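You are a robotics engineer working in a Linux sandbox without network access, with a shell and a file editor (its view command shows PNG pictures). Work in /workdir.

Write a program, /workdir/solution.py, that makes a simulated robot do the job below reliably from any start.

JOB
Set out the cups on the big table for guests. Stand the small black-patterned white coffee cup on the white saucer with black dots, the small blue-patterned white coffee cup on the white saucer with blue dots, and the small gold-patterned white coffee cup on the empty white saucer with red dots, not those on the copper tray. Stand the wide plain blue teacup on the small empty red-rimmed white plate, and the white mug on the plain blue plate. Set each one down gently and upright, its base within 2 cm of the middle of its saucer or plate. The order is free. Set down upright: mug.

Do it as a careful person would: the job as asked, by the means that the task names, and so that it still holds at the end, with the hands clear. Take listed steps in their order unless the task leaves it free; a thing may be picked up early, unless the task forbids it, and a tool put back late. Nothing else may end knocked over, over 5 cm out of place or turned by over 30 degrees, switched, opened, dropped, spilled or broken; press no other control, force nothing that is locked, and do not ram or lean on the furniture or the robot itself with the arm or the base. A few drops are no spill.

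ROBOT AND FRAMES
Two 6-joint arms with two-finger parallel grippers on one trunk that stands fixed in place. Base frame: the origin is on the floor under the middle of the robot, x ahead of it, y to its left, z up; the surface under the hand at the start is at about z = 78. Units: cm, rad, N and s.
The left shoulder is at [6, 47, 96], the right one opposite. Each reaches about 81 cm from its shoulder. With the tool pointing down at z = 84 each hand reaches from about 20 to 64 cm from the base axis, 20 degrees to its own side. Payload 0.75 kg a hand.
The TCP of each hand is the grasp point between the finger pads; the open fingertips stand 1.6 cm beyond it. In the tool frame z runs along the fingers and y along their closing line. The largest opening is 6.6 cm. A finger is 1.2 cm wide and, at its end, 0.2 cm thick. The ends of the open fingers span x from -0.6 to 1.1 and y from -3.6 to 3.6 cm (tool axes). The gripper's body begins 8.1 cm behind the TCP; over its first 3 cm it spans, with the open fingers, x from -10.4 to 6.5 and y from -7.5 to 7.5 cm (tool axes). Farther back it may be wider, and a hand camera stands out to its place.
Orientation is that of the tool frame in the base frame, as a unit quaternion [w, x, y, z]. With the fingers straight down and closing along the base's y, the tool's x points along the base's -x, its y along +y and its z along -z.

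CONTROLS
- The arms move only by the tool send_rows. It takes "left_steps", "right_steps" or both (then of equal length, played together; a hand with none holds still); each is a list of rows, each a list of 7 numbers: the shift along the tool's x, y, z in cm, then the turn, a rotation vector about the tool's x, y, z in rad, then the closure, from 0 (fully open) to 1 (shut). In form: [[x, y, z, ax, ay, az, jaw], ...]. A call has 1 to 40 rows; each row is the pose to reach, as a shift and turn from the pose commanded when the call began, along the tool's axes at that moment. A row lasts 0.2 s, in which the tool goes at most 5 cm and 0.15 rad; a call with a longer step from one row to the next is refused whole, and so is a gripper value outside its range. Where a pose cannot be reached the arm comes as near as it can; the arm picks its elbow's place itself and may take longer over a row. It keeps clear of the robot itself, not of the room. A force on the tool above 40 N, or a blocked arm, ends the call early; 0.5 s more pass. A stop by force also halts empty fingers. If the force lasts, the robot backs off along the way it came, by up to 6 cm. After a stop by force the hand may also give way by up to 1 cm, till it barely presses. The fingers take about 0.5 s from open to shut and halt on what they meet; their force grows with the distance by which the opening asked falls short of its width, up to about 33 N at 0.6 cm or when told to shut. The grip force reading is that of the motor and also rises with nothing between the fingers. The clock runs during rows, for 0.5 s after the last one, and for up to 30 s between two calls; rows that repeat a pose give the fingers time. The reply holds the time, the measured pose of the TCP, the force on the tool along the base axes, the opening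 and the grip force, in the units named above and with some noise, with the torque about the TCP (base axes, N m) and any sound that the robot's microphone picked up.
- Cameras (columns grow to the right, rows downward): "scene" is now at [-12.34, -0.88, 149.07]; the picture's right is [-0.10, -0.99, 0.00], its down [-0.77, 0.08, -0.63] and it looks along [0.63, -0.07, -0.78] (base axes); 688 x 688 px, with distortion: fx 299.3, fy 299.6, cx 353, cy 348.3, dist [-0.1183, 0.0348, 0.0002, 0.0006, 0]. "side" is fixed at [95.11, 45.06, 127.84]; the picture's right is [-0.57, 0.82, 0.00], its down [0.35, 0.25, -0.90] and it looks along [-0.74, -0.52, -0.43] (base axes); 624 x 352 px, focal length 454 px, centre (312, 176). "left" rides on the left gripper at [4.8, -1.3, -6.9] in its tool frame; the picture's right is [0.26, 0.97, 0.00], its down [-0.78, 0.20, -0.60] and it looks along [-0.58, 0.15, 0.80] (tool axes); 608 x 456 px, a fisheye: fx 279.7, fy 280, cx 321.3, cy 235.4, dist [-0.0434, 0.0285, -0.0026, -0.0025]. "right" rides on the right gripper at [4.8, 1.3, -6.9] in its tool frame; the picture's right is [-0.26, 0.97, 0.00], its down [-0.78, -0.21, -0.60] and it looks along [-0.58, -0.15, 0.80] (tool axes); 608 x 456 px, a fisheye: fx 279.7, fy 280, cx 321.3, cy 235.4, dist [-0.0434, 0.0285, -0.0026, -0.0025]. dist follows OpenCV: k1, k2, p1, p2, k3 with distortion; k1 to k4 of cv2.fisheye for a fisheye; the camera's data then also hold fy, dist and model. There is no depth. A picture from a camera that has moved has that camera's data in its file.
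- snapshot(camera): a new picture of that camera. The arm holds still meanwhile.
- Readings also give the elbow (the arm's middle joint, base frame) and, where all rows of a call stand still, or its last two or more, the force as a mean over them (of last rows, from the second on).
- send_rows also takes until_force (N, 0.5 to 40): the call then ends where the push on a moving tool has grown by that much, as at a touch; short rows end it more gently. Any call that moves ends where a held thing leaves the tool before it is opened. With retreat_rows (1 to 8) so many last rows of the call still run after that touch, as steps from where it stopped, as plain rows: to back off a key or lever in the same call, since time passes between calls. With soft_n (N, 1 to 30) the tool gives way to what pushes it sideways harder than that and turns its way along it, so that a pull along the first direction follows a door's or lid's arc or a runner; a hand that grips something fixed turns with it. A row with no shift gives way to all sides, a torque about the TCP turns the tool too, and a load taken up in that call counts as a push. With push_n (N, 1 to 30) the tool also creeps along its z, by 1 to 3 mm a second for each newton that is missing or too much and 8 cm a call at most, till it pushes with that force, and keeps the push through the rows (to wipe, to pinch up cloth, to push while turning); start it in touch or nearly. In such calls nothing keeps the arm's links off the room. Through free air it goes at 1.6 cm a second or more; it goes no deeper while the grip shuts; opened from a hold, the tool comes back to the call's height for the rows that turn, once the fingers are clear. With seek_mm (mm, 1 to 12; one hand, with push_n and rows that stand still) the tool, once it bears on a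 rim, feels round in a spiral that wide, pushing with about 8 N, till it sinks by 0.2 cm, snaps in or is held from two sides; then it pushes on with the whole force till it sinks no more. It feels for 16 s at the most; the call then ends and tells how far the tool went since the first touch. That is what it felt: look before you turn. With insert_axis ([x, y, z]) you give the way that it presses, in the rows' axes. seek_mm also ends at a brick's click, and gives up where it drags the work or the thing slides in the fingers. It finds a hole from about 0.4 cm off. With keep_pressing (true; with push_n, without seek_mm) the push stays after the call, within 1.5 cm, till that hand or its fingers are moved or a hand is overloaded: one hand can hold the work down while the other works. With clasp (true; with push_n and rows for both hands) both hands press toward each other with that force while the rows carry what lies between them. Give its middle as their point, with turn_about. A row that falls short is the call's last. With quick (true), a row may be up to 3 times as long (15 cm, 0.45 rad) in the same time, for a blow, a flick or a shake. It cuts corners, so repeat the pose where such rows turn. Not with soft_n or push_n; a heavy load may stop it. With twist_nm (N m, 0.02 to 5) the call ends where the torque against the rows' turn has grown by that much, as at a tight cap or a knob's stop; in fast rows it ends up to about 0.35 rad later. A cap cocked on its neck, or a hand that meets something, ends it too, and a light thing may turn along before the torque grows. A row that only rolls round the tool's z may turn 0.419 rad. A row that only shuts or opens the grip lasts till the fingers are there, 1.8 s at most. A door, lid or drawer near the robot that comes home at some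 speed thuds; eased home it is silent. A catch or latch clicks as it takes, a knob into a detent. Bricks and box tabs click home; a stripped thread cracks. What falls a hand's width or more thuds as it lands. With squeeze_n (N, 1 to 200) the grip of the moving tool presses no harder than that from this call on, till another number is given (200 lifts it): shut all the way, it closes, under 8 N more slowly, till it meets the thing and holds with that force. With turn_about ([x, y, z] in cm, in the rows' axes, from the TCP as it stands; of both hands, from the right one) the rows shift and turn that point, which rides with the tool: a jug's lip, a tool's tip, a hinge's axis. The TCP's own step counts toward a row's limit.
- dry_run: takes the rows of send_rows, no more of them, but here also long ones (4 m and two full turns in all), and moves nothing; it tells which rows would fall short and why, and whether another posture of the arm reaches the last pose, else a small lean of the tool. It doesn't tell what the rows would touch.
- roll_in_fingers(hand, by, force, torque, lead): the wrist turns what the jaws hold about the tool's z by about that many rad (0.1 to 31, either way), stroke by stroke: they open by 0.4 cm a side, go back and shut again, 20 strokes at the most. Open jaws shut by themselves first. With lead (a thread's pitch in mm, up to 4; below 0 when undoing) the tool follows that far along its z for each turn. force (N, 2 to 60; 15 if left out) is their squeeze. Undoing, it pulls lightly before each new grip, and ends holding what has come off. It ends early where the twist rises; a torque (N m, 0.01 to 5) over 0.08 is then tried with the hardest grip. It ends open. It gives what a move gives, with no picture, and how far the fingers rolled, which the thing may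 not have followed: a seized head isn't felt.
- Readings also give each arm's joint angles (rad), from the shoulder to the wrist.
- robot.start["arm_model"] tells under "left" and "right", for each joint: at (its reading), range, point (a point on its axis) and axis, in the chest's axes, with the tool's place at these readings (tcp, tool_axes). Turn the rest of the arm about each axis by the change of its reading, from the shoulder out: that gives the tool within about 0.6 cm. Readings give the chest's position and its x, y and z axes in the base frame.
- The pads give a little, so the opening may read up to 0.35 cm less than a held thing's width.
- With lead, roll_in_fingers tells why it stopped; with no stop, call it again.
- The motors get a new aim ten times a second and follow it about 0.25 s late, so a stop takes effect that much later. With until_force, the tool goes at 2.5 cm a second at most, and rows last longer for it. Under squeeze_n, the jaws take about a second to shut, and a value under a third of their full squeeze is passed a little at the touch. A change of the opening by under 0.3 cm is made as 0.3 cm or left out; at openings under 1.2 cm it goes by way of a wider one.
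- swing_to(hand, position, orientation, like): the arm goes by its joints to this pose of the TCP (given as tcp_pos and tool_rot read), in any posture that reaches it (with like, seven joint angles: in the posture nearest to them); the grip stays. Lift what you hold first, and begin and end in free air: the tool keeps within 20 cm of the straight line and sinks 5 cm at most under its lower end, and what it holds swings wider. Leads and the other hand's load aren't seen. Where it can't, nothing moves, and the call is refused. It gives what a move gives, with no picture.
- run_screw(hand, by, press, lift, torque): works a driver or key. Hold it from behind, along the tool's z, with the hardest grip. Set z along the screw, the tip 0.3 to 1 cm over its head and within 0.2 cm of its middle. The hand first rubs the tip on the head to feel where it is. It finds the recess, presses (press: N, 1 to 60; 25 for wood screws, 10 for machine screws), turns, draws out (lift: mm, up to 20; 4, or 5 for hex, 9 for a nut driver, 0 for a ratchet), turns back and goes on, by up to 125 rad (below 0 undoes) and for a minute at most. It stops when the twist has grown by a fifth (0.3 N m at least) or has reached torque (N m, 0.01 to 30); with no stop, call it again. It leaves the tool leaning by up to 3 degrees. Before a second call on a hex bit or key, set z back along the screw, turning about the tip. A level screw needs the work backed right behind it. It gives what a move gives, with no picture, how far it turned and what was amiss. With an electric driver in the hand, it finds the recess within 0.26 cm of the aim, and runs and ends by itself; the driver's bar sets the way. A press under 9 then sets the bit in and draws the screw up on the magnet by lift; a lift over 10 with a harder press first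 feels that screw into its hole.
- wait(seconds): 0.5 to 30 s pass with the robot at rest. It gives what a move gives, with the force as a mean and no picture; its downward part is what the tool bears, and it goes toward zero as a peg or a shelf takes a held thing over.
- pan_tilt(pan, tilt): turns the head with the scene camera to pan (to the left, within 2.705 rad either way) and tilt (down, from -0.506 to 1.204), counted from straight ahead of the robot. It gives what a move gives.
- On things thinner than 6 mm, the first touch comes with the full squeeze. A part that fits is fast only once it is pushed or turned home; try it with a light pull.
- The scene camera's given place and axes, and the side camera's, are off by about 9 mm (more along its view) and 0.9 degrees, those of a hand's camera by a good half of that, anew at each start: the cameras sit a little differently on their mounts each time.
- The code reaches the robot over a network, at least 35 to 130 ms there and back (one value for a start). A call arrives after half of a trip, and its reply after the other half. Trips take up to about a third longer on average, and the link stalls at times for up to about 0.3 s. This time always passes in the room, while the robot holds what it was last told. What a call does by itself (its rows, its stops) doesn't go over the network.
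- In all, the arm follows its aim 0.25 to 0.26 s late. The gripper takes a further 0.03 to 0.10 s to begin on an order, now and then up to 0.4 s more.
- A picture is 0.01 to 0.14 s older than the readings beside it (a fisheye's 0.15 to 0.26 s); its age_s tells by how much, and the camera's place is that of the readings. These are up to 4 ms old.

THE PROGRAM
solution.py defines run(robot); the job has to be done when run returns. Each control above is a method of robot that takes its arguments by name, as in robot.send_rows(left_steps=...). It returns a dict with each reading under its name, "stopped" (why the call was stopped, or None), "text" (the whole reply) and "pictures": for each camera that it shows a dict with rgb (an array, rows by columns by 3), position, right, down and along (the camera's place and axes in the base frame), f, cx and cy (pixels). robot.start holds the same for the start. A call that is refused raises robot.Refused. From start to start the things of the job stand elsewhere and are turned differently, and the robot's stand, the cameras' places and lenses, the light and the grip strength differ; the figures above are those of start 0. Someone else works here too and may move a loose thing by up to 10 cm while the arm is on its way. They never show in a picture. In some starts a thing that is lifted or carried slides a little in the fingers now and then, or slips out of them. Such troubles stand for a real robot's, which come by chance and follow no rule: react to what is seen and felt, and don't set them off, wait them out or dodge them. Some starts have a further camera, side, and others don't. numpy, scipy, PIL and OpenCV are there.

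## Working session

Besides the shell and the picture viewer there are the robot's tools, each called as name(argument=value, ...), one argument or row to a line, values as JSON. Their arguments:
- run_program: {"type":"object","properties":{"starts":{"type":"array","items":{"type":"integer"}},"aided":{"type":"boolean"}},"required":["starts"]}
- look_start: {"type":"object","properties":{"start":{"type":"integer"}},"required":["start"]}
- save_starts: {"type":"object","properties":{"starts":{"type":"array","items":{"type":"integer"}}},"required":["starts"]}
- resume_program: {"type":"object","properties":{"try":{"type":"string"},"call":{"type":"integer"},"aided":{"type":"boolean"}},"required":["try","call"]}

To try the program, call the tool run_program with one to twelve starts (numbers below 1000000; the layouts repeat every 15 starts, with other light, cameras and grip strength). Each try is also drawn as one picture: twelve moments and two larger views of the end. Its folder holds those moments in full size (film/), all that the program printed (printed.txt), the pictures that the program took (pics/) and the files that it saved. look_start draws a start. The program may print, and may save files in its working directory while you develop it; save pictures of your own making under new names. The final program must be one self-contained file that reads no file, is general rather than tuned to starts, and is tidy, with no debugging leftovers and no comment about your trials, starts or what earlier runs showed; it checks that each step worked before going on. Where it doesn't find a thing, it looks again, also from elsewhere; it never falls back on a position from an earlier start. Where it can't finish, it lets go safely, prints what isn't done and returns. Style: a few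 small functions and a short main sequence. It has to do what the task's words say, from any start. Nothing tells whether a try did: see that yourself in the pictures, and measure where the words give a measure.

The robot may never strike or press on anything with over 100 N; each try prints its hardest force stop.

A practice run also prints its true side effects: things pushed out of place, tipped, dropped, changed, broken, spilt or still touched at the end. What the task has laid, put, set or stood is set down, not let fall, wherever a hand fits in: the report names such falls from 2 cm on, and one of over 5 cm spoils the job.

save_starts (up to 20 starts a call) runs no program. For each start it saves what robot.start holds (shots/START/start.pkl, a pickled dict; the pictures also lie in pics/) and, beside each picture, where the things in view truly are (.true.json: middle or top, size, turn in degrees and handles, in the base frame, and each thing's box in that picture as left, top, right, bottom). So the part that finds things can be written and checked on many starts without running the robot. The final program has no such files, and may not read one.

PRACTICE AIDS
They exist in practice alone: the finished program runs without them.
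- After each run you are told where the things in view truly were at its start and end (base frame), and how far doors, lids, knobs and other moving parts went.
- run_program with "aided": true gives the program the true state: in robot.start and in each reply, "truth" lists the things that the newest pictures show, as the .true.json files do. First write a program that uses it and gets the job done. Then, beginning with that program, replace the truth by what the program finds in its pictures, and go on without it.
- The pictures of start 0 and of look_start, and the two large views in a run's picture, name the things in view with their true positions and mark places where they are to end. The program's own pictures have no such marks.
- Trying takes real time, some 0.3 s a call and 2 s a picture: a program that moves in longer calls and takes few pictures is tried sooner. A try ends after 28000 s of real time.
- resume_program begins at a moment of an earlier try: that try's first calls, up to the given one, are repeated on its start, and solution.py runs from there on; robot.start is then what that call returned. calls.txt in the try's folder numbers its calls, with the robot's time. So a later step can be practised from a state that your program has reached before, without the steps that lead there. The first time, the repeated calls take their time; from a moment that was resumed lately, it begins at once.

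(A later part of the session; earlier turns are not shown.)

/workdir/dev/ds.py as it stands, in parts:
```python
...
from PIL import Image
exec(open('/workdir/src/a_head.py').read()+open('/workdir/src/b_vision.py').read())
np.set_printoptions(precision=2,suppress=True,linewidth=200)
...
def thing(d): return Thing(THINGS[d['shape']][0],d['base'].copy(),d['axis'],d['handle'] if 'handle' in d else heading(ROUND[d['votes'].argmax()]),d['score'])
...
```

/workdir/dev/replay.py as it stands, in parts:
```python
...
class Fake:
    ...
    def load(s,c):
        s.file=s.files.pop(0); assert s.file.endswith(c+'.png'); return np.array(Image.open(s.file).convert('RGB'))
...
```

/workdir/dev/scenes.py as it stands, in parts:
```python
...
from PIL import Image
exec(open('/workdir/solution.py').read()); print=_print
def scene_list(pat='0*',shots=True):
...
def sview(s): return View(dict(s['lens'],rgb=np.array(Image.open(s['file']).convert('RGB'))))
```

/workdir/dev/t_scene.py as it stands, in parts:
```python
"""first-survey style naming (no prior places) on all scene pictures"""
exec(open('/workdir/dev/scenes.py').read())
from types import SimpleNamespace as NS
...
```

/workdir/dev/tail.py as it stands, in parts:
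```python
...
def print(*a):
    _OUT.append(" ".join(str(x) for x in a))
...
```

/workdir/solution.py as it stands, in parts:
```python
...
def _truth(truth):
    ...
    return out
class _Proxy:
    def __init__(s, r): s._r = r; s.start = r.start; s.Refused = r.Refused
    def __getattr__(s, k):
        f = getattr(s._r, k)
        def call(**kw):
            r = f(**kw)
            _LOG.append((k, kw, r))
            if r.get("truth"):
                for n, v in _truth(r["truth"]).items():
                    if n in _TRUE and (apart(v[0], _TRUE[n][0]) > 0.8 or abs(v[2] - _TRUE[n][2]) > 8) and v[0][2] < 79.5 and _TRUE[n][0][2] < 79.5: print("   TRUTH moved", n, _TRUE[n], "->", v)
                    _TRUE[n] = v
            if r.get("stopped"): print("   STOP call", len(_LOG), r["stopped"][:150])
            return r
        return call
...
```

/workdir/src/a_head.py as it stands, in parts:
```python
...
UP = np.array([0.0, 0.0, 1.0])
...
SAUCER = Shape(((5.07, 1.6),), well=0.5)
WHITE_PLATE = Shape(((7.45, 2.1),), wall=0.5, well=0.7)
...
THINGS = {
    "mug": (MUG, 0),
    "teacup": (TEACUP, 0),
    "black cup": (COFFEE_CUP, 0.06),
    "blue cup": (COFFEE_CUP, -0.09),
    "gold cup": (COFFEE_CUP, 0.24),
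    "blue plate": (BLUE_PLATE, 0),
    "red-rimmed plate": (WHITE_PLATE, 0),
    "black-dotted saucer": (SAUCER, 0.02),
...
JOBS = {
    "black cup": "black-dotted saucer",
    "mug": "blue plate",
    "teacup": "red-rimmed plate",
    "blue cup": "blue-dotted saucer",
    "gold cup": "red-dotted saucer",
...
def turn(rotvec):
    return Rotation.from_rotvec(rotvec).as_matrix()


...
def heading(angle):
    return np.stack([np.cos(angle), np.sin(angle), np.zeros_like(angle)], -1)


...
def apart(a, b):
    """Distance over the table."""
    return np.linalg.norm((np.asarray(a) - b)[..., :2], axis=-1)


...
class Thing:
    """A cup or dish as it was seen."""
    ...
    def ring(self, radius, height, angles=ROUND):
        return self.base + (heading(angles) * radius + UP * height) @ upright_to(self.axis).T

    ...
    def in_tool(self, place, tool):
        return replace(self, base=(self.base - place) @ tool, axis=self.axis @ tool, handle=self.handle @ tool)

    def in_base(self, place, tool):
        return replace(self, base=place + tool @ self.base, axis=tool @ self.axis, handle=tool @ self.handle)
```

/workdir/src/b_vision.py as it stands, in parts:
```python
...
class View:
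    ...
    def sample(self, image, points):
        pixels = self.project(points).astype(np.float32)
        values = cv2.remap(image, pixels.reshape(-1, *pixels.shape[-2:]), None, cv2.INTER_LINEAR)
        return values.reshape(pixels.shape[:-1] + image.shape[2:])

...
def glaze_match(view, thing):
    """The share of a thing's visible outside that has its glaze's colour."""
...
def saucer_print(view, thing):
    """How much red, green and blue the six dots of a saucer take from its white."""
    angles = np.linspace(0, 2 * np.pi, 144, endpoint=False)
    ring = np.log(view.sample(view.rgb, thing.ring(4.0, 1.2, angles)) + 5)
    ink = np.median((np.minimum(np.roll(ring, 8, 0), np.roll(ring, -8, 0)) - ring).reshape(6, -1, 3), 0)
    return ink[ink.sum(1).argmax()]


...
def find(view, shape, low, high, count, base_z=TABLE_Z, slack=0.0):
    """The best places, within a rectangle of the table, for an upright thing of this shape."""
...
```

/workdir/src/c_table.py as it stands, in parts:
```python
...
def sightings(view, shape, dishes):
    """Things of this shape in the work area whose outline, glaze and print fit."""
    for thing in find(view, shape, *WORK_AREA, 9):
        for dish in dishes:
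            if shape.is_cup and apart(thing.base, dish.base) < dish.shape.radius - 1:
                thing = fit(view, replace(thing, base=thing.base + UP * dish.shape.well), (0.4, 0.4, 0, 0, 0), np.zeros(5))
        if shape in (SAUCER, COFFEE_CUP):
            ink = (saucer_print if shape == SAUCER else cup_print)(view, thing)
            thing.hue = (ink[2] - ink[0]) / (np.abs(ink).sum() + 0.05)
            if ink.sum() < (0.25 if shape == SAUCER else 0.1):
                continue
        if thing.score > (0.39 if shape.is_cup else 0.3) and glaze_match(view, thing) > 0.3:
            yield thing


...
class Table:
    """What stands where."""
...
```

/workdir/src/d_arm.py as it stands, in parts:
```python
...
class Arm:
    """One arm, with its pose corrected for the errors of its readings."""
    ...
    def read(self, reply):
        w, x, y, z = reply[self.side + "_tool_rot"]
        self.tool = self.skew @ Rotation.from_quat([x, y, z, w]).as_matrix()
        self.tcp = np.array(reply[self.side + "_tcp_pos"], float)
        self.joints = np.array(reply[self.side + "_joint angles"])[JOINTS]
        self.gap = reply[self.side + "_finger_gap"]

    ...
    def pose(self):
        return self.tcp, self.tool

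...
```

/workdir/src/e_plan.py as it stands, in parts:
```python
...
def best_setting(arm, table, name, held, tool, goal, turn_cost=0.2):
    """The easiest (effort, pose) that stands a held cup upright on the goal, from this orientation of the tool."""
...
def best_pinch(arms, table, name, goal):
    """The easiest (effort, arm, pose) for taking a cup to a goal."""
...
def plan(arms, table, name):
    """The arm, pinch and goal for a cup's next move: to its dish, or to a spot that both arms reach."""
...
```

```bash
cd /workdir && cat > dev/t_rim.py <<'E'
exec(open('/workdir/dev/scenes.py').read())
hue=lambda ink:(ink[2]-ink[0])/(np.abs(ink).sum()+0.05)
R={k:[] for k in('true','false')}; SI=[]; SC=[]
for s in scene_list()[::2]:
    v=sview(s); T=s['T']; b=T['red-rimmed plate'][0]; c=T['blue plate'][0]
    on=apart(T['teacup'][0],b)<2
    x=sorted(T[n][0][0] for n in JOBS.values())[-2]
    for k,t in(('true',find(v,WHITE_PLATE,b-2.5,b+3,2)[0]),('false',find(v,WHITE_PLATE,(52,5),(62,24),3)[0])):
        row=[t.score]
        for r in (7.25,7.05,6.85):
            ink=np.median(np.log(v.sample(v.rgb,t.ring(6.0,1.7))+5)-np.log(v.sample(v.rgb,t.ring(r,2.1))+5),0); row+=[hue(ink),ink.sum()]
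        R[k].append(row)
    SC.append([on]+[find(v,sh,b-2.5,b+3,2)[0].score for sh in (replace(WHITE_PLATE,wall=0),replace(WHITE_PLATE,wall=0.3),WHITE_PLATE,replace(WHITE_PLATE,wall=0.7))])
    for cup in('black cup','blue cup','gold cup'):
        b=T[JOBS[cup]][0]; ink=saucer_print(v,find(v,SAUCER,b-2.5,b+3,2)[0]); SI.append((apart(T[cup][0],b)<2.5,ink.sum(),hue(ink)-THINGS[JOBS[cup]][1]))
for k in R: print(k); print(np.percentile(R[k],[0,5,50,95,100],axis=0))
SI=np.array(SI); SC=np.array(SC)
for on in(0,1): print('saucer covered',on,np.percentile(SI[SI[:,0]==on][:,1:],[0,5,50,95,100],axis=0).T); print(' plate scores',np.percentile(SC[SC[:,0]==on][:,1:],[0,50],axis=0))
E
export OMP_NUM_THREADS=1 OPENBLAS_NUM_THREADS=1; python3 dev/t_rim.py
```

```text
true
[[ 0.34  0.13  0.24  0.14  0.15  0.13 -0.04]
 [ 0.41  0.15  0.37  0.14  0.25  0.15  0.06]
 [ 0.58  0.2   0.79  0.19  0.58  0.21  0.34]
 [ 0.65  0.44  1.27  0.4   0.9   0.48  0.65]
 [ 0.67  0.5   1.62  0.47  1.02  0.55  0.83]]
false
[[ 0.2  -0.18 -0.38 -0.08 -0.24  0.07 -0.14]
 [ 0.3   0.14  0.05  0.15  0.03  0.12  0.  ]
 [ 0.41  0.36  0.73  0.3   0.58  0.23  0.51]
 [ 0.49  0.66  1.17  0.59  1.04  0.59  0.87]
 [ 0.52  0.69  1.7   0.68  1.62  0.64  1.33]]
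saucer covered 0 [[ 0.96  1.06  1.51  2.22  2.79]
 [-0.07 -0.04  0.    0.04  0.07]]
 plate scores [[0.58 0.57 0.52 0.51]
 [0.68 0.63 0.61 0.62]]
saucer covered 1 [[ 0.17  0.42  1.02  1.59  1.8 ]
 [-0.12 -0.08  0.    0.06  0.1 ]]
 plate scores [[0.37 0.36 0.34 0.33]
 [0.48 0.45 0.43 0.43]]
```

```bash
cd /workdir && cat > dev/t_rim.py <<'E'
exec(open('/workdir/dev/scenes.py').read())
R=[]
def gl(v,t,inset):
    p=t.ring(t.shape.radius-inset,t.shape.height-inset/4)
    return np.mean((v.sample(v.light,p)>0.55)&(np.abs(v.sample(v.tone,p)-t.shape.tone)<0.25*abs(t.shape.tone)+0.2))
for s in scene_list()[::2]:
    v=sview(s); T=s['T']; b=T['red-rimmed plate'][0]
    on=apart(T['teacup'][0],b)<2
    t=find(v,WHITE_PLATE,b-2.5,b+3,2)[0]; f=find(v,WHITE_PLATE,(52,5),(62,24),3)[0]
    R.append([on,t.score-f.score]+[gl(v,x,i) for i in(1.6,1.2) for x in(t,f)])
R=np.array(R)
for on in(0,1): print(on); print(np.percentile(R[R[:,0]==on][:,1:],[0,5,50,95,100],axis=0))
E
export OMP_NUM_THREADS=1 OPENBLAS_NUM_THREADS=1; python3 dev/t_rim.py
```

```text
0
[[0.07 0.98 0.   0.98 0.  ]
 [0.14 1.   0.   1.   0.  ]
 [0.22 1.   0.6  1.   0.52]
 [0.34 1.   0.82 1.   0.65]
 [0.41 1.   1.   1.   1.  ]]
1
[[-0.09  0.96  0.27  0.98  0.35]
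 [-0.08  0.97  0.46  0.98  0.45]
 [ 0.01  1.    0.67  0.98  0.55]
 [ 0.06  1.    0.81  1.    0.67]
 [ 0.08  1.    1.    1.    0.77]]
```

```bash
cd /workdir && python3 - <<'E'
exec(open('/dev/stdin').read()) if False else None
def sub(path, old, new):
    s=open(path).read(); assert s.count(old)==1,(path,old,s.count(old)); open(path,'w').write(s.replace(old,new))
sub('src/c_table.py','''            thing.hue = (ink[2] - ink[0]) / (np.abs(ink).sum() + 0.05)
            if ink.sum() < (0.25 if shape == SAUCER else 0.1):
                continue
        if thing.score > (0.39 if shape.is_cup else 0.3) and glaze_match(view, thing) > 0.3:
            yield thing
''','''            printed = ink.sum() > (0.3 if shape == SAUCER else 0.1)
            thing.hue = (ink[2] - ink[0]) / (np.abs(ink).sum() + 0.05) if printed else np.inf
        glaze = glaze_match(view, thing)
        if thing.score > (0.39 if shape.is_cup else 0.3) and glaze > 0.3:
            yield replace(thing, score=thing.score - 0.15 * (1 - glaze))
''')
E
cat > dev/edit.py <<'E'
def sub(path, old, new):
    s=open(path).read(); assert s.count(old)==1,(path,old,s.count(old)); open(path,'w').write(s.replace(old,new))
def between(path, a, b, new):
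    s=open(path).read(); i=s.index(a); j=s.index(b,i) if b else len(s); open(path,'w').write(s[:i]+new+s[j:])
A,B,C,D,E,F=['/workdir/src/'+n for n in ('a_head.py','b_vision.py','c_table.py','d_arm.py','e_plan.py','f_steps.py')]
E
./build.sh; cat > dev/t_plan.py <<'E'
import sys,pickle,json
s=open('/workdir/solution.py').read(); exec(s[:s.index('class _Proxy')]); print=_print
rng=np.random.default_rng(int(sys.argv[1])); shake=int(sys.argv[1])>0
for i in range(15):
    st=pickle.load(open(f'/workdir/shots/{i}/start.pkl','rb'))
    class R: start=st
    arms=[Arm(R,'left'),Arm(R,'right')]; t=Table(R,arms)
    for a in arms: a.skew=turn(rng.normal(0,0.04,3)*shake)
    T=_truth(json.load(open(f'/workdir/shots/{i}/pics/000_scene.true.json'))['things'])
    t.things={n:Thing(THINGS[n][0],np.r_[c[:2],78],handle=heading(np.radians(y))*(n in JOBS)) for n,(c,y,_) in T.items()}
    out=[]
    for n in JOBS:
        if shake:
            for _ in range(50):
                p=t.things[n].base+heading(rng.uniform(0,7))*rng.uniform(6,10)
                if p[0]>21 and all(apart(p,o.base)>o.shape.radius+THINGS[n][0].radius+1.5 for m,o in t.things.items() if m!=n): t.things[n].base=p; t.things[n].handle=heading(rng.uniform(0,7)); break
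        for k in range(3):
            try: arm,pose,goal=plan(arms,t,n)
            except Trouble as e: out.append('%s FAIL %s'%(n,t.things[n].base)); break
            c=best_pinch([arm],t,n,goal)[0]; held=t.things[n].in_tool(*pose); p=best_setting(arm,t,n,held,pose[1],goal)[1]
            out.append('%s%s%d:%.0f%s'%(n[:3],arm.side[0].upper(),round(np.degrees(np.arccos(-pose[1][2,2]))),c,'' if goal.shape.well else '>'))
            t.things[n]=replace(held.in_base(*p),axis=UP)
            if goal.shape.well: break
    print(i,' '.join(out))
E
export OMP_NUM_THREADS=1 OPENBLAS_NUM_THREADS=1; python3 dev/t_plan.py 0 > /tmp/p0 & python3 dev/t_plan.py 1 > /tmp/p1; wait; cat /tmp/p0 /tmp/p1
```

```text
938 solution.py
0 blaR20:3 mugL1:0 teaR7:0 bluL1:0> bluR1:2 golL30:5
1 blaR10:1 mugL1:0 teaR7:0 bluR30:7 golR1:0> golL20:3
2 blaR20:3 mugL1:0 teaR7:0 bluR20:6 golL20:4
3 blaR20:3 mugL1:0 teaR7:0 bluR30:6 golL30:4
4 blaL10:1 mugL1:0 teaR7:0 bluL1:0> bluR10:3 golL20:3
5 blaL10:2 mugL1:0 teaR7:0 bluR30:5 golL30:8
6 blaR30:4 mugL1:0 teaR7:0 bluL1:0> bluR10:1 golL30:5
7 blaL20:3 mugL1:0 teaR7:0 bluL1:0> bluR20:3 golL20:2
8 blaR20:3 mugL1:0 teaR7:0 bluR10:5 golR10:1> golL20:3
9 blaR20:3 mugL1:0 teaR7:0 bluL1:0> bluR10:2 golR1:0> golL10:2
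10 blaR20:3 mugL1:0 teaR7:0 bluR20:4 golL30:6
11 blaL10:1 mugL1:0 teaR7:0 bluL1:0> bluR10:3 golL30:6
12 blaR20:3 mugL1:0 teaR7:0 bluR20:4 golR1:0> golL30:5
13 blaL20:3 mugL1:0 teaR7:0 bluR30:8 golL20:2
14 blaR20:3 mugL1:0 teaR7:0 bluR30:6 golL30:7
0 blaR20:3 mugL1:1 teaR7:0 bluR30:5 golR10:3> golL10:2
1 blaR10:1 mugL1:0 teaR7:0 bluL1:0> bluR20:2 golR30:25> golL20:2
2 blaR30:4 mugL1:0 teaR7:0 bluR30:4 golL20:4
3 blaR20:4 mugL1:0 teaR7:0 bluR10:3 golR20:2> golL10:2
4 blaL10:0 mugL1:0 teaR7:0 bluL30:7 golL30:5
5 blaL10:1 mugL1:0 teaR7:0 bluL1:0> bluR20:3 golR10:0> golL1:0
6 blaR30:4 mugL1:0 teaR7:0 bluL10:1> bluR10:2 golL30:8
7 blaL20:3 mugL1:1 teaR7:0 bluL1:0> bluR30:4 golL20:6
8 blaR20:3 mugL1:0 teaR7:0 bluL10:0> bluR20:2 golR10:1> golL20:3
9 blaL20:4 mugL1:0 teaR7:0 bluR20:3 golL20:2
10 blaL20:4 mugL1:0 teaR7:0 bluR20:4 golR1:1> golL10:2
11 blaL10:4 mugL1:0 teaR7:0 bluL1:0> bluR10:4 golL30:4
12 blaR20:3 mugL1:2 teaR7:0 bluR20:3 golL20:3
13 blaL10:2 mugL1:1 teaR7:0 bluL1:0> bluR10:1 golL20:4
14 blaR20:3 mugL1:1 teaR7:0 bluL1:0> bluR1:0 golR1:0> golL10:1
```

run_program(
  starts=[9,16,17,18,19,20,21,22,23,25,27,29],
  aided=true,
)

```text
start 9: the program ran to its end; ended at 319 s after 175 calls; force stops 0; side effects: none; picture: runs/011_start9/film.png
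truly, at the start (base frame, cm): black patterned coffee cup middle [31.4, -0.5, 80.6], turned 122.0 degrees; black patterned coffee saucer middle [43.0, -0.3, 78.8], turned -90.0 degrees; blue patterned coffee cup middle [30.6, 13.8, 80.6], turned -172.0 degrees; blue patterned coffee saucer middle [44.5, -11.5, 78.8], turned -180.0 degrees; gold patterned coffee cup middle [27.4, -14.4, 80.6], turned 95.0 degrees; tea saucer middle [43.0, 11.7, 78.8], turned -90.0 degrees; teacup middle [24.1, -35.8, 81.1], turned -90.0 degrees; meze plate middle [41.1, -28.1, 79.0], turned -83.0 degrees; mug middle [22.6, 28.9, 82.3], turned -90.0 degrees; blue dessert plate middle [38.1, 32.5, 79.0], turned 68.0 degrees; cherry stoner plunger middle [56.5, 29.0, 96.2], slid to -0.0 (shut 0.0, open 4.6); sugar cube middle [55.0, -19.1, 79.1], turned -91.0 degrees; sugar cube middle [55.0, -21.0, 79.1], turned -92.0 degrees; cherry middle [54.8, 15.1, 79.7], turned -36.0 degrees; sugar cube middle [55.0, -22.9, 79.1], turned -90.0 degrees; sugar bowl middle [56.0, -21.2, 79.8], turned -90.0 degrees
truly, at the end (base frame, cm): black patterned coffee cup middle [43.5, 1.2, 81.1], turned 63.0 degrees; black patterned coffee saucer middle [43.0, -0.3, 78.8], turned -90.0 degrees; blue patterned coffee cup middle [45.6, -12.4, 81.1], turned -50.0 degrees; blue patterned coffee saucer middle [44.5, -11.5, 78.8], turned -180.0 degrees; gold patterned coffee cup middle [44.0, 12.5, 81.1], turned 29.0 degrees; tea saucer middle [43.0, 11.7, 78.8], turned -90.0 degrees; teacup middle [41.6, -29.1, 81.8], turned -69.0 degrees; meze plate middle [41.1, -28.1, 79.0], turned -83.0 degrees; mug middle [38.0, 30.6, 83.0], turned -94.0 degrees; blue dessert plate middle [38.1, 32.5, 79.0],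 turned 68.0 degrees; cherry stoner plunger middle [56.5, 29.0, 96.2], slid to -0.0 (shut 0.0, open 4.6); walnut middle [53.2, -47.8, 79.9], turned -97.0 degrees; brass mortar middle [56.0, 54.0, 82.3], turned -90.0 degrees; walnut middle [57.0, -45.9, 79.8], turned -179.0 degrees; wooden walnut bowl middle [57.0, -48.7, 80.1], turned -90.0 degrees; walnut middle [57.6, -51.5, 79.9], turned 1.0 degrees
truly, parts that move: cherry stoner plunger slides from 0 (shut) to 46 (open) mm: -0 at the start, -0 to -0 on the way, -0 at the end

start 16: the program ran to its end; ended at 299 s after 157 calls; force stops 0; side effects: none; picture: runs/011_start16/film.png
truly, at the start (base frame, cm): black patterned coffee cup middle [28.2, -4.1, 80.6], turned -160.0 degrees; black patterned coffee saucer middle [42.5, -5.2, 78.8], turned 87.0 degrees; blue patterned coffee cup middle [32.8, 5.6, 80.6], turned -106.0 degrees; blue patterned coffee saucer middle [48.0, -17.3, 78.8], turned -90.0 degrees; gold patterned coffee cup middle [30.0, -22.3, 80.6], turned 106.0 degrees; tea saucer middle [48.0, 6.7, 78.8], turned -90.0 degrees; teacup middle [30.8, -38.6, 81.1], turned -90.0 degrees; meze plate middle [46.0, -31.0, 79.0], turned -90.0 degrees; mug middle [32.5, 19.7, 82.3], turned -90.0 degrees; blue dessert plate middle [48.0, 22.0, 79.0], turned -90.0 degrees; sugar cube middle [60.0, -27.9, 79.1], turned -90.0 degrees; sugar cube middle [60.0, -26.0, 79.1], turned -92.0 degrees; sugar cube middle [60.0, -24.1, 79.1], turned -91.0 degrees; sugar bowl middle [61.0, -26.2, 79.8], turned -90.0 degrees; sugar cube middle [62.0, -27.9, 79.1], turned -92.0 degrees; sugar cube middle [62.0, -26.0, 79.1], turned -93.0 degrees
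truly, at the end (base frame, cm): black patterned coffee cup middle [41.8, -4.6, 81.1], turned 120.0 degrees; black patterned coffee saucer middle [42.5, -5.2, 78.8], turned 87.0 degrees; blue patterned coffee cup middle [47.0, -17.2, 81.1], turned -149.0 degrees; blue patterned coffee saucer middle [48.0, -17.3, 78.8], turned -90.0 degrees; gold patterned coffee cup middle [48.5, 7.8, 81.1], turned 49.0 degrees; tea saucer middle [48.0, 6.7, 78.8], turned -90.0 degrees; teacup middle [46.0, -32.0, 81.8], turned -93.0 degrees; meze plate middle [46.0, -31.0, 79.0], turned -90.0 degrees; mug middle [48.7, 20.6, 83.0], turned -69.0 degrees; blue dessert plate middle [48.0, 22.0, 79.0], turned -90.0 degrees; walnut middle [58.2, -52.8, 79.9], turned -97.0 degrees; brass mortar middle [61.0, 49.0, 82.3], turned -90.0 degrees; cherry stoner plunger middle [61.5, 24.0, 96.2], slid to -0.0 (shut 0.0, open 4.6)
truly, parts that move: cherry stoner plunger slides from 0 (shut) to 46 (open) mm: -0 at the start, -0 to -0 on the way, -0 at the end

start 17: the program ran to its end; ended at 244 s after 134 calls; force stops 0; side effects: none; picture: runs/011_start17/film.png
truly, at the start (base frame, cm): black patterned coffee cup middle [29.0, -1.1, 80.6], turned -90.0 degrees; black patterned coffee saucer middle [41.3, -0.5, 78.8], turned -176.0 degrees; blue patterned coffee cup middle [23.7, 8.4, 80.6], turned -118.0 degrees; blue patterned coffee saucer middle [43.0, -12.3, 78.8], turned -90.0 degrees; gold patterned coffee cup middle [24.9, -11.0, 80.6], turned -96.0 degrees; tea saucer middle [43.0, 11.7, 78.8], turned -90.0 degrees; teacup middle [25.9, -32.2, 81.1], turned -90.0 degrees; meze plate middle [40.3, -30.1, 79.0], turned 91.0 degrees; mug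 middle [29.2, 22.5, 82.3], turned -90.0 degrees; blue dessert plate middle [43.0, 27.0, 79.0], turned -90.0 degrees; cherry stoner plunger middle [56.5, 29.0, 96.2], slid to -0.0 (shut 0.0, open 4.6); cherry middle [54.8, 15.1, 79.7], turned -36.0 degrees; cherry middle [56.9, 17.1, 79.7], turned 52.0 degrees; cherry middle [57.1, 12.9, 79.7], turned 27.0 degrees; cherry dish middle [57.0, 15.0, 79.0], turned -90.0 degrees; cherry middle [58.7, 15.0, 79.7], turned -13.0 degrees
truly, at the end (base frame, cm): black patterned coffee cup middle [42.3, -1.2, 81.1], turned -39.0 degrees; black patterned coffee saucer middle [41.3, -0.5, 78.8], turned -176.0 degrees; blue patterned coffee cup middle [41.9, -12.3, 81.1], turned -172.0 degrees; blue patterned coffee saucer middle [43.0, -12.3, 78.8], turned -90.0 degrees; gold patterned coffee cup middle [43.5, 11.1, 81.1], turned -52.0 degrees; tea saucer middle [43.0, 11.7, 78.8], turned -90.0 degrees; teacup middle [40.4, -31.2, 81.8], turned -91.0 degrees; meze plate middle [40.3, -30.1, 79.0], turned 91.0 degrees; mug middle [43.8, 26.0, 83.0], turned -66.0 degrees; blue dessert plate middle [43.0, 27.0, 79.0], turned -90.0 degrees; cherry stoner plunger middle [56.5, 29.0, 96.2], slid to -0.0 (shut 0.0, open 4.6); walnut middle [53.2, -47.8, 79.9], turned -97.0 degrees; brass mortar middle [56.0, 54.0, 82.3], turned -90.0 degrees; walnut middle [57.0, -45.9, 79.8], turned -179.0 degrees; wooden walnut bowl middle [57.0, -48.7, 80.1], turned -90.0 degrees; walnut middle [57.6, -51.5, 79.9], turned 1.0 degrees
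truly, parts that move: cherry stoner plunger slides from 0 (shut) to 46 (open) mm: -0 at the start, -0 to -0 on the way, -0 at the end

start 18: the program ran to its end; ended at 252 s after 132 calls; force stops 0; side effects: none; picture: runs/011_start18/film.png
truly, at the start (base frame, cm): black patterned coffee cup middle [29.0, -3.2, 80.6], turned 1.0 degrees; black patterned coffee saucer middle [43.0, -0.3, 78.8], turned -90.0 degrees; blue patterned coffee cup middle [26.6, 9.2, 80.6], turned -80.0 degrees; blue patterned coffee saucer middle [43.0, -12.3, 78.8], turned -90.0 degrees; gold patterned coffee cup middle [24.4, -12.1, 80.6], turned -41.0 degrees; tea saucer middle [43.0, 11.7, 78.8], turned -90.0 degrees; teacup middle [27.0, -38.1, 81.1], turned -90.0 degrees; meze plate middle [41.5, -31.0, 79.0], turned 2.0 degrees; mug middle [28.7, 34.6, 82.3], turned -90.0 degrees; blue dessert plate middle [43.0, 27.0, 79.0], turned -90.0 degrees; sugar cube middle [55.0, -19.1, 79.1], turned -91.0 degrees; sugar cube middle [55.0, -21.0, 79.1], turned -92.0 degrees; sugar cube middle [55.0, -22.9, 79.1], turned -90.0 degrees; sugar bowl middle [56.0, -21.2, 79.8], turned -90.0 degrees; sugar cube middle [57.0, -19.1, 79.1], turned -93.0 degrees; sugar cube middle [57.0, -21.0, 79.1], turned -93.0 degrees
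truly, at the end (base frame, cm): black patterned coffee cup middle [44.0, 0.0, 81.1], turned 3.0 degrees; black patterned coffee saucer middle [43.0, -0.3, 78.8], turned -90.0 degrees; blue patterned coffee cup middle [43.4, -12.7, 81.1], turned -55.0 degrees; blue patterned coffee saucer middle [43.0, -12.3, 78.8], turned -90.0 degrees; gold patterned coffee cup middle [43.7, 12.4, 81.1], turned 17.0 degrees; tea saucer middle [43.0, 11.7, 78.8], turned -90.0 degrees; teacup middle [41.3, -32.3, 81.8], turned -96.0 degrees; meze plate middle [41.5, -31.0, 79.0], turned 2.0 degrees; mug middle [43.1, 25.7, 83.0], turned -81.0 degrees; blue dessert plate middle [43.0, 27.0, 79.0], turned -90.0 degrees; cherry stoner plunger middle [56.5, 29.0, 96.2], slid to -0.0 (shut 0.0, open 4.6); walnut middle [53.2, -47.8, 79.9], turned -97.0 degrees; brass mortar middle [56.0, 54.0, 82.3], turned -90.0 degrees; walnut middle [57.0, -45.9, 79.8], turned -179.0 degrees; wooden walnut bowl middle [57.0, -48.7, 80.1], turned -90.0 degrees; walnut middle [57.6, -51.5, 79.9], turned 1.0 degrees
truly, parts that move: cherry stoner plunger slides from 0 (shut) to 46 (open) mm: -0 at the start, -0 to -0 on the way, -0 at the end

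start 19: the program ran to its end; ended at 241 s after 132 calls; force stops 0; side effects: none; picture: runs/011_start19/film.png
truly, at the start (base frame, cm): black patterned coffee cup middle [24.9, 5.9, 80.6], turned 172.0 degrees; black patterned coffee saucer middle [38.7, 4.6, 78.8], turned 179.0 degrees; blue patterned coffee cup middle [24.2, 18.5, 80.6], turned -165.0 degrees; blue patterned coffee saucer middle [43.0, -7.3, 78.8], turned -90.0 degrees; gold patterned coffee cup middle [24.2, -7.9, 80.6], turned -95.0 degrees; tea saucer middle [43.0, 16.7, 78.8], turned -90.0 degrees; teacup middle [24.9, -20.1, 81.1], turned -90.0 degrees; meze plate middle [41.0, -21.0, 79.0], turned -90.0 degrees; mug middle [29.7, 32.3, 82.3], turned -90.0 degrees; blue dessert plate middle [43.0, 32.0, 79.0], turned -90.0 degrees; cherry stoner plunger middle [56.5, 34.0, 96.2], slid to -0.0 (shut 0.0, open 4.6); cherry stoner middle [58.0, 34.0, 84.5], turned -90.0 degrees; cherry middle [54.8, 20.1, 79.7], turned -36.0 degrees; cherry middle [56.9, 22.1, 79.7], turned 52.0 degrees; cherry dish middle [57.0, 20.0, 79.0], turned -90.0 degrees; cherry middle [57.1, 17.9, 79.7], turned 27.0 degrees
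truly, at the end (base frame, cm): black patterned coffee cup middle [38.7, 3.8, 81.1], turned -91.0 degrees; black patterned coffee saucer middle [38.7, 4.6, 78.8], turned 179.0 degrees; blue patterned coffee cup middle [42.2, -7.9, 81.1], turned -134.0 degrees; blue patterned coffee saucer middle [43.0, -7.3, 78.8], turned -90.0 degrees; gold patterned coffee cup middle [42.8, 16.0, 81.1], turned -93.0 degrees; tea saucer middle [43.0, 16.7, 78.8], turned -90.0 degrees; teacup middle [41.0, -22.1, 81.8], turned -90.0 degrees; meze plate middle [41.0, -21.0, 79.0], turned -90.0 degrees; mug middle [43.4, 30.7, 83.0], turned -71.0 degrees; blue dessert plate middle [43.0, 32.0, 79.0], turned -90.0 degrees; cherry stoner plunger middle [56.5, 34.0, 96.2], slid to -0.0 (shut 0.0, open 4.6); walnut middle [53.2, -42.8, 79.9], turned -97.0 degrees; walnut middle [57.0, -40.9, 79.8], turned -179.0 degrees; wooden walnut bowl middle [57.0, -43.7, 80.1], turned -90.0 degrees; walnut middle [57.6, -46.5, 79.9], turned 1.0 degrees; cherry stoner middle [58.0, 34.0, 84.5], turned -90.0 degrees
truly, parts that move: cherry stoner plunger slides from 0 (shut) to 46 (open) mm: -0 at the start, -0 to -0 on the way, -0 at the end

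start 20: the program ran to its end; ended at 268 s after 142 calls; force stops 0; side effects: none; picture: runs/011_start20/film.png
truly, at the start (base frame, cm): black patterned coffee cup middle [31.9, 2.5, 80.6], turned -112.0 degrees; black patterned coffee saucer middle [43.0, 4.7, 78.8], turned -90.0 degrees; blue patterned coffee cup middle [25.6, 13.2, 80.6], turned 75.0 degrees; blue patterned coffee saucer middle [43.0, -7.3, 78.8], turned -90.0 degrees; gold patterned coffee cup middle [26.2, -12.4, 80.6], turned 142.0 degrees; tea saucer middle [41.5, 16.8, 78.8], turned 176.0 degrees; teacup middle [24.6, -28.9, 81.1], turned -90.0 degrees; meze plate middle [41.0, -21.0, 79.0], turned -90.0 degrees; mug middle [25.0, 36.9, 82.3], turned -90.0 degrees; blue dessert plate middle [43.0, 32.0, 79.0], turned -90.0 degrees; cherry stoner plunger middle [56.5, 34.0, 96.2], slid to -0.0 (shut 0.0, open 4.6); cherry middle [54.8, 20.1, 79.7], turned -36.0 degrees; cherry middle [56.9, 22.1, 79.7], turned 52.0 degrees; cherry stoner middle [58.0, 34.0, 84.5], turned -90.0 degrees; cherry middle [57.1, 17.9, 79.7], turned 27.0 degrees; cherry dish middle [57.0, 20.0, 79.0], turned -90.0 degrees
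truly, at the end (base frame, cm): black patterned coffee cup middle [43.0, 4.0, 81.1], turned -102.0 degrees; black patterned coffee saucer middle [43.0, 4.7, 78.8], turned -90.0 degrees; blue patterned coffee cup middle [43.9, -6.4, 81.1], turned 28.0 degrees; blue patterned coffee saucer middle [43.0, -7.3, 78.8], turned -90.0 degrees; gold patterned coffee cup middle [40.9, 15.8, 81.1], turned -136.0 degrees; tea saucer middle [41.5, 16.8, 78.8], turned 176.0 degrees; teacup middle [41.3, -22.0, 81.8], turned -75.0 degrees; meze plate middle [41.0, -21.0, 79.0], turned -90.0 degrees; mug middle [43.1, 30.6, 83.0], turned -88.0 degrees; blue dessert plate middle [43.0, 32.0, 79.0], turned -90.0 degrees; cherry stoner plunger middle [56.5, 34.0, 96.2], slid to -0.0 (shut 0.0, open 4.6); walnut middle [53.2, -42.8, 79.9], turned -97.0 degrees; walnut middle [57.0, -40.9, 79.8], turned -179.0 degrees; wooden walnut bowl middle [57.0, -43.7, 80.1], turned -90.0 degrees; cherry stoner middle [58.0, 34.0, 84.5], turned -90.0 degrees; walnut middle [57.6, -46.5, 79.9], turned 1.0 degrees
truly, parts that move: cherry stoner plunger slides from 0 (shut) to 46 (open) mm: -0 at the start, -0 to -0 on the way, -0 at the end
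black cup: it is no longer where it was

start 21: the program ran to its end; ended at 278 s after 152 calls; force stops 0; side effects: none; picture: runs/011_start21/film.png
truly, at the start (base frame, cm): black patterned coffee cup middle [30.5, -2.6, 80.6], turned -100.0 degrees; black patterned coffee saucer middle [45.2, -0.9, 78.8], turned 87.0 degrees; blue patterned coffee cup middle [23.2, 17.6, 80.6], turned -70.0 degrees; blue patterned coffee saucer middle [43.0, -12.3, 78.8], turned -90.0 degrees; gold patterned coffee cup middle [28.3, -12.6, 80.6], turned -73.0 degrees; tea saucer middle [43.0, 11.7, 78.8], turned -90.0 degrees; teacup middle [26.6, -38.6, 81.1], turned -90.0 degrees; meze plate middle [40.5, -32.4, 79.0], turned 90.0 degrees; mug middle [27.2, 30.6, 82.3], turned -90.0 degrees; blue dessert plate middle [41.9, 33.5, 79.0], turned 94.0 degrees; cherry stoner plunger middle [56.5, 29.0, 96.2], slid to -0.0 (shut 0.0, open 4.6); cherry middle [54.8, 15.1, 79.7], turned -36.0 degrees; cherry middle [57.1, 12.9, 79.7], turned 27.0 degrees; cherry middle [56.9, 17.1, 79.7], turned 52.0 degrees; cherry dish middle [57.0, 15.0, 79.0], turned -90.0 degrees; cherry middle [58.7, 15.0, 79.7], turned -13.0 degrees
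truly, at the end (base frame, cm): black patterned coffee cup middle [45.9, -1.3, 81.1], turned -21.0 degrees; black patterned coffee saucer middle [45.2, -0.9, 78.8], turned 87.0 degrees; blue patterned coffee cup middle [43.9, -12.6, 81.1], turned -29.0 degrees; blue patterned coffee saucer middle [43.0, -12.3, 78.8], turned -90.0 degrees; gold patterned coffee cup middle [43.8, 11.6, 81.1], turned -21.0 degrees; tea saucer middle [43.0, 11.7, 78.8], turned -90.0 degrees; teacup middle [40.5, -33.4, 81.8], turned -92.0 degrees; meze plate middle [40.5, -32.4, 79.0], turned 90.0 degrees; mug middle [42.2, 32.3, 83.0], turned -71.0 degrees; blue dessert plate middle [41.9, 33.5, 79.0], turned 94.0 degrees; cherry stoner plunger middle [56.5, 29.0, 96.2], slid to -0.0 (shut 0.0, open 4.6); walnut middle [53.2, -47.8, 79.9], turned -97.0 degrees; walnut middle [57.0, -45.9, 79.8], turned -179.0 degrees; wooden walnut bowl middle [57.0, -48.7, 80.1], turned -90.0 degrees; brass mortar middle [56.0, 54.0, 82.3], turned -90.0 degrees; walnut middle [57.6, -51.5, 79.9], turned 1.0 degrees
truly, parts that move: cherry stoner plunger slides from 0 (shut) to 46 (open) mm: -0 at the start, -0 to -0 on the way, -0 at the end

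start 22: the program ran to its end; ended at 283 s after 154 calls; force stops 0; side effects: none; picture: runs/011_start22/film.png
truly, at the start (base frame, cm): black patterned coffee cup middle [32.5, 5.5, 80.6], turned -8.0 degrees; black patterned coffee saucer middle [48.0, 4.7, 78.8], turned -90.0 degrees; blue patterned coffee cup middle [31.6, 14.7, 80.6], turned 30.0 degrees; blue patterned coffee saucer middle [48.0, -7.3, 78.8], turned -90.0 degrees; gold patterned coffee cup middle [30.1, -6.8, 80.6], turned -111.0 degrees; tea saucer middle [48.0, 16.7, 78.8], turned -90.0 degrees; teacup middle [29.7, -32.7, 81.1], turned -90.0 degrees; meze plate middle [46.0, -21.0, 79.0], turned -90.0 degrees; mug middle [31.5, 32.8, 82.3], turned -90.0 degrees; blue dessert plate middle [45.5, 43.7, 79.0], turned -178.0 degrees; sugar cube middle [60.0, -14.1, 79.1], turned -91.0 degrees; sugar cube middle [60.0, -16.0, 79.1], turned -92.0 degrees; sugar cube middle [60.0, -17.9, 79.1], turned -90.0 degrees; sugar bowl middle [61.0, -16.2, 79.8], turned -90.0 degrees; sugar cube middle [62.0, -14.1, 79.1], turned -93.0 degrees; sugar cube middle [62.0, -16.0, 79.1], turned -93.0 degrees
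truly, at the end (base frame, cm): black patterned coffee cup middle [48.8, 4.3, 81.1], turned -37.0 degrees; black patterned coffee saucer middle [48.0, 4.7, 78.8], turned -90.0 degrees; blue patterned coffee cup middle [48.9, -7.1, 81.1], turned 0.0 degrees; blue patterned coffee saucer middle [48.0, -7.3, 78.8], turned -90.0 degrees; gold patterned coffee cup middle [48.0, 15.9, 81.1], turned -88.0 degrees; tea saucer middle [48.0, 16.7, 78.8], turned -90.0 degrees; teacup middle [45.9, -21.9, 81.8], turned -92.0 degrees; meze plate middle [46.0, -21.0, 79.0], turned -90.0 degrees; mug middle [46.2, 42.0, 83.0], turned -54.0 degrees; blue dessert plate middle [45.5, 43.7, 79.0], turned -178.0 degrees; cherry stoner plunger middle [61.5, 34.0, 96.2], slid to -0.0 (shut 0.0, open 4.6); walnut middle [58.2, -42.8, 79.9], turned -97.0 degrees; walnut middle [62.0, -40.9, 79.8], turned -179.0 degrees; wooden walnut bowl middle [62.0, -43.7, 80.1], turned -90.0 degrees; walnut middle [62.6, -46.5, 79.9], turned 1.0 degrees
truly, parts that move: cherry stoner plunger slides from 0 (shut) to 46 (open) mm: -0 at the start, -0 to -0 on the way, -0 at the end

start 23: the program ran to its end; ended at 285 s after 153 calls; force stops 0; side effects: none; picture: runs/011_start23/film.png
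truly, at the start (base frame, cm): black patterned coffee cup middle [32.2, -7.3, 80.6], turned -92.0 degrees; black patterned coffee saucer middle [48.0, -5.3, 78.8], turned -90.0 degrees; blue patterned coffee cup middle [28.0, 4.2, 80.6], turned -117.0 degrees; blue patterned coffee saucer middle [45.6, -16.8, 78.8], turned 1.0 degrees; gold patterned coffee cup middle [30.6, -18.5, 80.6], turned -131.0 degrees; tea saucer middle [48.0, 6.7, 78.8], turned -90.0 degrees; teacup middle [28.0, -30.1, 81.1], turned -90.0 degrees; meze plate middle [45.5, -33.6, 79.0], turned 93.0 degrees; mug middle [28.4, 14.9, 82.3], turned -90.0 degrees; blue dessert plate middle [48.0, 22.0, 79.0], turned -90.0 degrees; cherry stoner plunger middle [61.5, 24.0, 96.2], slid to -0.0 (shut 0.0, open 4.6); cherry middle [59.8, 10.1, 79.7], turned -36.0 degrees; cherry middle [61.9, 12.1, 79.7], turned 52.0 degrees; cherry middle [62.1, 7.9, 79.7], turned 27.0 degrees; sugar cube middle [60.0, -24.1, 79.1], turned -91.0 degrees; sugar cube middle [60.0, -26.0, 79.1], turned -92.0 degrees
truly, at the end (base frame, cm): black patterned coffee cup middle [48.4, -5.8, 81.1], turned -29.0 degrees; black patterned coffee saucer middle [48.0, -5.3, 78.8], turned -90.0 degrees; blue patterned coffee cup middle [44.2, -16.9, 81.1], turned -166.0 degrees; blue patterned coffee saucer middle [45.6, -16.8, 78.8], turned 1.0 degrees; gold patterned coffee cup middle [47.6, 5.7, 81.1], turned -116.0 degrees; tea saucer middle [48.0, 6.7, 78.8], turned -90.0 degrees; teacup middle [45.7, -35.1, 81.8], turned -90.0 degrees; meze plate middle [45.5, -33.6, 79.0], turned 93.0 degrees; mug middle [48.9, 20.5, 83.0], turned -64.0 degrees; blue dessert plate middle [48.0, 22.0, 79.0], turned -90.0 degrees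; walnut middle [58.2, -52.8, 79.9], turned -97.0 degrees; brass mortar middle [61.0, 49.0, 82.3], turned -90.0 degrees; cherry stoner plunger middle [61.5, 24.0, 96.2], slid to -0.0 (shut 0.0, open 4.6)
truly, parts that move: cherry stoner plunger slides from 0 (shut) to 46 (open) mm: -0 at the start, -0 to -0 on the way, -0 at the end

start 25: the program ran to its end; ended at 269 s after 141 calls; force stops 0; side effects: none; picture: runs/011_start25/film.png
truly, at the start (base frame, cm): black patterned coffee cup middle [28.4, -0.6, 80.6], turned 80.0 degrees; black patterned coffee saucer middle [43.0, -0.3, 78.8], turned -90.0 degrees; blue patterned coffee cup middle [26.9, 9.9, 80.6], turned 157.0 degrees; blue patterned coffee saucer middle [43.0, -12.3, 78.8], turned -90.0 degrees; gold patterned coffee cup middle [30.2, -11.0, 80.6], turned -179.0 degrees; tea saucer middle [43.0, 11.7, 78.8], turned -90.0 degrees; teacup middle [26.2, -34.3, 81.1], turned -90.0 degrees; meze plate middle [39.3, -27.6, 79.0], turned -90.0 degrees; mug middle [29.0, 24.1, 82.3], turned -90.0 degrees; blue dessert plate middle [43.0, 27.0, 79.0], turned -90.0 degrees; sugar cube middle [55.0, -19.1, 79.1], turned -91.0 degrees; sugar cube middle [55.0, -21.0, 79.1], turned -92.0 degrees; sugar cube middle [55.0, -22.9, 79.1], turned -90.0 degrees; sugar bowl middle [56.0, -21.2, 79.8], turned -90.0 degrees; sugar cube middle [57.0, -19.1, 79.1], turned -93.0 degrees; sugar cube middle [57.0, -21.0, 79.1], turned -93.0 degrees
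truly, at the end (base frame, cm): black patterned coffee cup middle [43.6, 1.1, 81.1], turned 49.0 degrees; black patterned coffee saucer middle [43.0, -0.3, 78.8], turned -90.0 degrees; blue patterned coffee cup middle [42.3, -10.7, 81.1], turned 105.0 degrees; blue patterned coffee saucer middle [43.0, -12.3, 78.8], turned -90.0 degrees; gold patterned coffee cup middle [42.2, 10.8, 81.1], turned -101.0 degrees; tea saucer middle [43.0, 11.7, 78.8], turned -90.0 degrees; teacup middle [39.2, -28.7, 81.8], turned -88.0 degrees; meze plate middle [39.3, -27.6, 79.0], turned -90.0 degrees; mug middle [43.6, 26.0, 83.0], turned -62.0 degrees; blue dessert plate middle [43.0, 27.0, 79.0], turned -90.0 degrees; cherry stoner plunger middle [56.5, 29.0, 96.2], slid to -0.0 (shut 0.0, open 4.6); walnut middle [53.2, -47.8, 79.9], turned -97.0 degrees; walnut middle [57.0, -45.9, 79.8], turned -179.0 degrees; brass mortar middle [56.0, 54.0, 82.3], turned -90.0 degrees; wooden walnut bowl middle [57.0, -48.7, 80.1], turned -90.0 degrees; walnut middle [57.6, -51.5, 79.9], turned 1.0 degrees
truly, parts that move: cherry stoner plunger slides from 0 (shut) to 46 (open) mm: -0 at the start, -0 to -0 on the way, -0 at the end
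mug: it is no longer where it was

start 27: the program ran to its end; ended at 326 s after 174 calls; force stops 0; side effects: none; picture: runs/011_start27/film.png
truly, at the start (base frame, cm): black patterned coffee cup middle [25.9, -2.0, 80.6], turned -18.0 degrees; black patterned coffee saucer middle [43.0, -0.3, 78.8], turned -90.0 degrees; blue patterned coffee cup middle [24.5, 8.3, 80.6], turned -39.0 degrees; blue patterned coffee saucer middle [43.0, -12.3, 78.8], turned -90.0 degrees; gold patterned coffee cup middle [31.6, -12.6, 80.6], turned 169.0 degrees; tea saucer middle [39.4, 11.8, 78.8], turned 7.0 degrees; teacup middle [25.3, -32.5, 81.1], turned -90.0 degrees; meze plate middle [41.0, -26.0, 79.0], turned -90.0 degrees; mug middle [24.3, 26.2, 82.3], turned -90.0 degrees; blue dessert plate middle [43.0, 27.0, 79.0], turned -90.0 degrees; cherry stoner plunger middle [56.5, 29.0, 96.2], slid to -0.0 (shut 0.0, open 4.6); sugar cube middle [55.0, -19.1, 79.1], turned -91.0 degrees; sugar cube middle [55.0, -21.0, 79.1], turned -92.0 degrees; sugar cube middle [55.0, -22.9, 79.1], turned -90.0 degrees; sugar bowl middle [56.0, -21.2, 79.8], turned -90.0 degrees; sugar cube middle [57.0, -19.1, 79.1], turned -93.0 degrees
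truly, at the end (base frame, cm): black patterned coffee cup middle [44.2, 0.4, 81.1], turned 16.0 degrees; black patterned coffee saucer middle [43.0, -0.3, 78.8], turned -90.0 degrees; blue patterned coffee cup middle [43.2, -13.2, 81.1], turned -79.0 degrees; blue patterned coffee saucer middle [43.0, -12.3, 78.8], turned -90.0 degrees; gold patterned coffee cup middle [37.9, 11.6, 81.1], turned -155.0 degrees; tea saucer middle [39.4, 11.8, 78.8], turned 7.0 degrees; teacup middle [40.9, -27.3, 81.8], turned -92.0 degrees; meze plate middle [41.0, -26.0, 79.0], turned -90.0 degrees; mug middle [43.5, 25.6, 83.0], turned -67.0 degrees; blue dessert plate middle [43.0, 27.0, 79.0], turned -90.0 degrees; cherry stoner plunger middle [56.5, 29.0, 96.2], slid to -0.0 (shut 0.0, open 4.6); walnut middle [53.2, -47.8, 79.9], turned -97.0 degrees; brass mortar middle [56.0, 54.0, 82.3], turned -90.0 degrees; walnut middle [57.0, -45.9, 79.8], turned -179.0 degrees; wooden walnut bowl middle [57.0, -48.7, 80.1], turned -90.0 degrees; cherry stoner middle [58.0, 29.0, 84.5], turned -90.0 degrees
truly, parts that move: cherry stoner plunger slides from 0 (shut) to 46 (open) mm: -0 at the start, -0 to -0 on the way, -0 at the end
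black cup: it is no longer where it was
blue cup: a finger met its rim

start 29: the program ran to its end; ended at 292 s after 153 calls; force stops 0; side effects: none; picture: runs/011_start29/film.png
truly, at the start (base frame, cm): black patterned coffee cup middle [28.7, 1.1, 80.6], turned 2.0 degrees; black patterned coffee saucer middle [43.0, -0.3, 78.8], turned -90.0 degrees; blue patterned coffee cup middle [27.1, 14.2, 80.6], turned -3.0 degrees; blue patterned coffee saucer middle [43.0, -12.3, 78.8], turned -90.0 degrees; gold patterned coffee cup middle [23.7, -13.6, 80.6], turned 58.0 degrees; tea saucer middle [43.0, 11.7, 78.8], turned -90.0 degrees; teacup middle [27.0, -26.9, 81.1], turned -90.0 degrees; meze plate middle [41.0, -26.0, 79.0], turned -90.0 degrees; mug middle [27.6, 27.7, 82.3], turned -90.0 degrees; blue dessert plate middle [42.2, 31.2, 79.0], turned 177.0 degrees; sugar cube middle [55.0, -19.1, 79.1], turned -91.0 degrees; sugar cube middle [55.0, -21.0, 79.1], turned -92.0 degrees; sugar cube middle [55.0, -22.9, 79.1], turned -90.0 degrees; sugar bowl middle [56.0, -21.2, 79.8], turned -90.0 degrees; sugar cube middle [57.0, -19.1, 79.1], turned -93.0 degrees; sugar cube middle [57.0, -21.0, 79.1], turned -93.0 degrees
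truly, at the end (base frame, cm): black patterned coffee cup middle [44.0, 0.5, 81.1], turned 19.0 degrees; black patterned coffee saucer middle [43.0, -0.3, 78.8], turned -90.0 degrees; blue patterned coffee cup middle [43.8, -12.7, 81.1], turned -41.0 degrees; blue patterned coffee saucer middle [43.0, -12.3, 78.8], turned -90.0 degrees; gold patterned coffee cup middle [43.7, 12.9, 81.1], turned 55.0 degrees; tea saucer middle [43.0, 11.7, 78.8], turned -90.0 degrees; teacup middle [41.2, -27.3, 81.8], turned -92.0 degrees; meze plate middle [41.0, -26.0, 79.0], turned -90.0 degrees; mug middle [42.8, 29.9, 83.0], turned -71.0 degrees; blue dessert plate middle [42.2, 31.2, 79.0], turned 177.0 degrees; cherry stoner plunger middle [56.5, 29.0, 96.2], slid to -0.0 (shut 0.0, open 4.6); walnut middle [53.2, -47.8, 79.9], turned -97.0 degrees; brass mortar middle [56.0, 54.0, 82.3], turned -90.0 degrees; walnut middle [57.0, -45.9, 79.8], turned -179.0 degrees; wooden walnut bowl middle [57.0, -48.7, 80.1], turned -90.0 degrees; walnut middle [57.6, -51.5, 79.9], turned 1.0 degrees
truly, parts that move: cherry stoner plunger slides from 0 (shut) to 46 (open) mm: -0 at the start, -0 to -0 on the way, -0 at the end
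gold cup: a finger met its rim
gold cup: a finger met its rim
```

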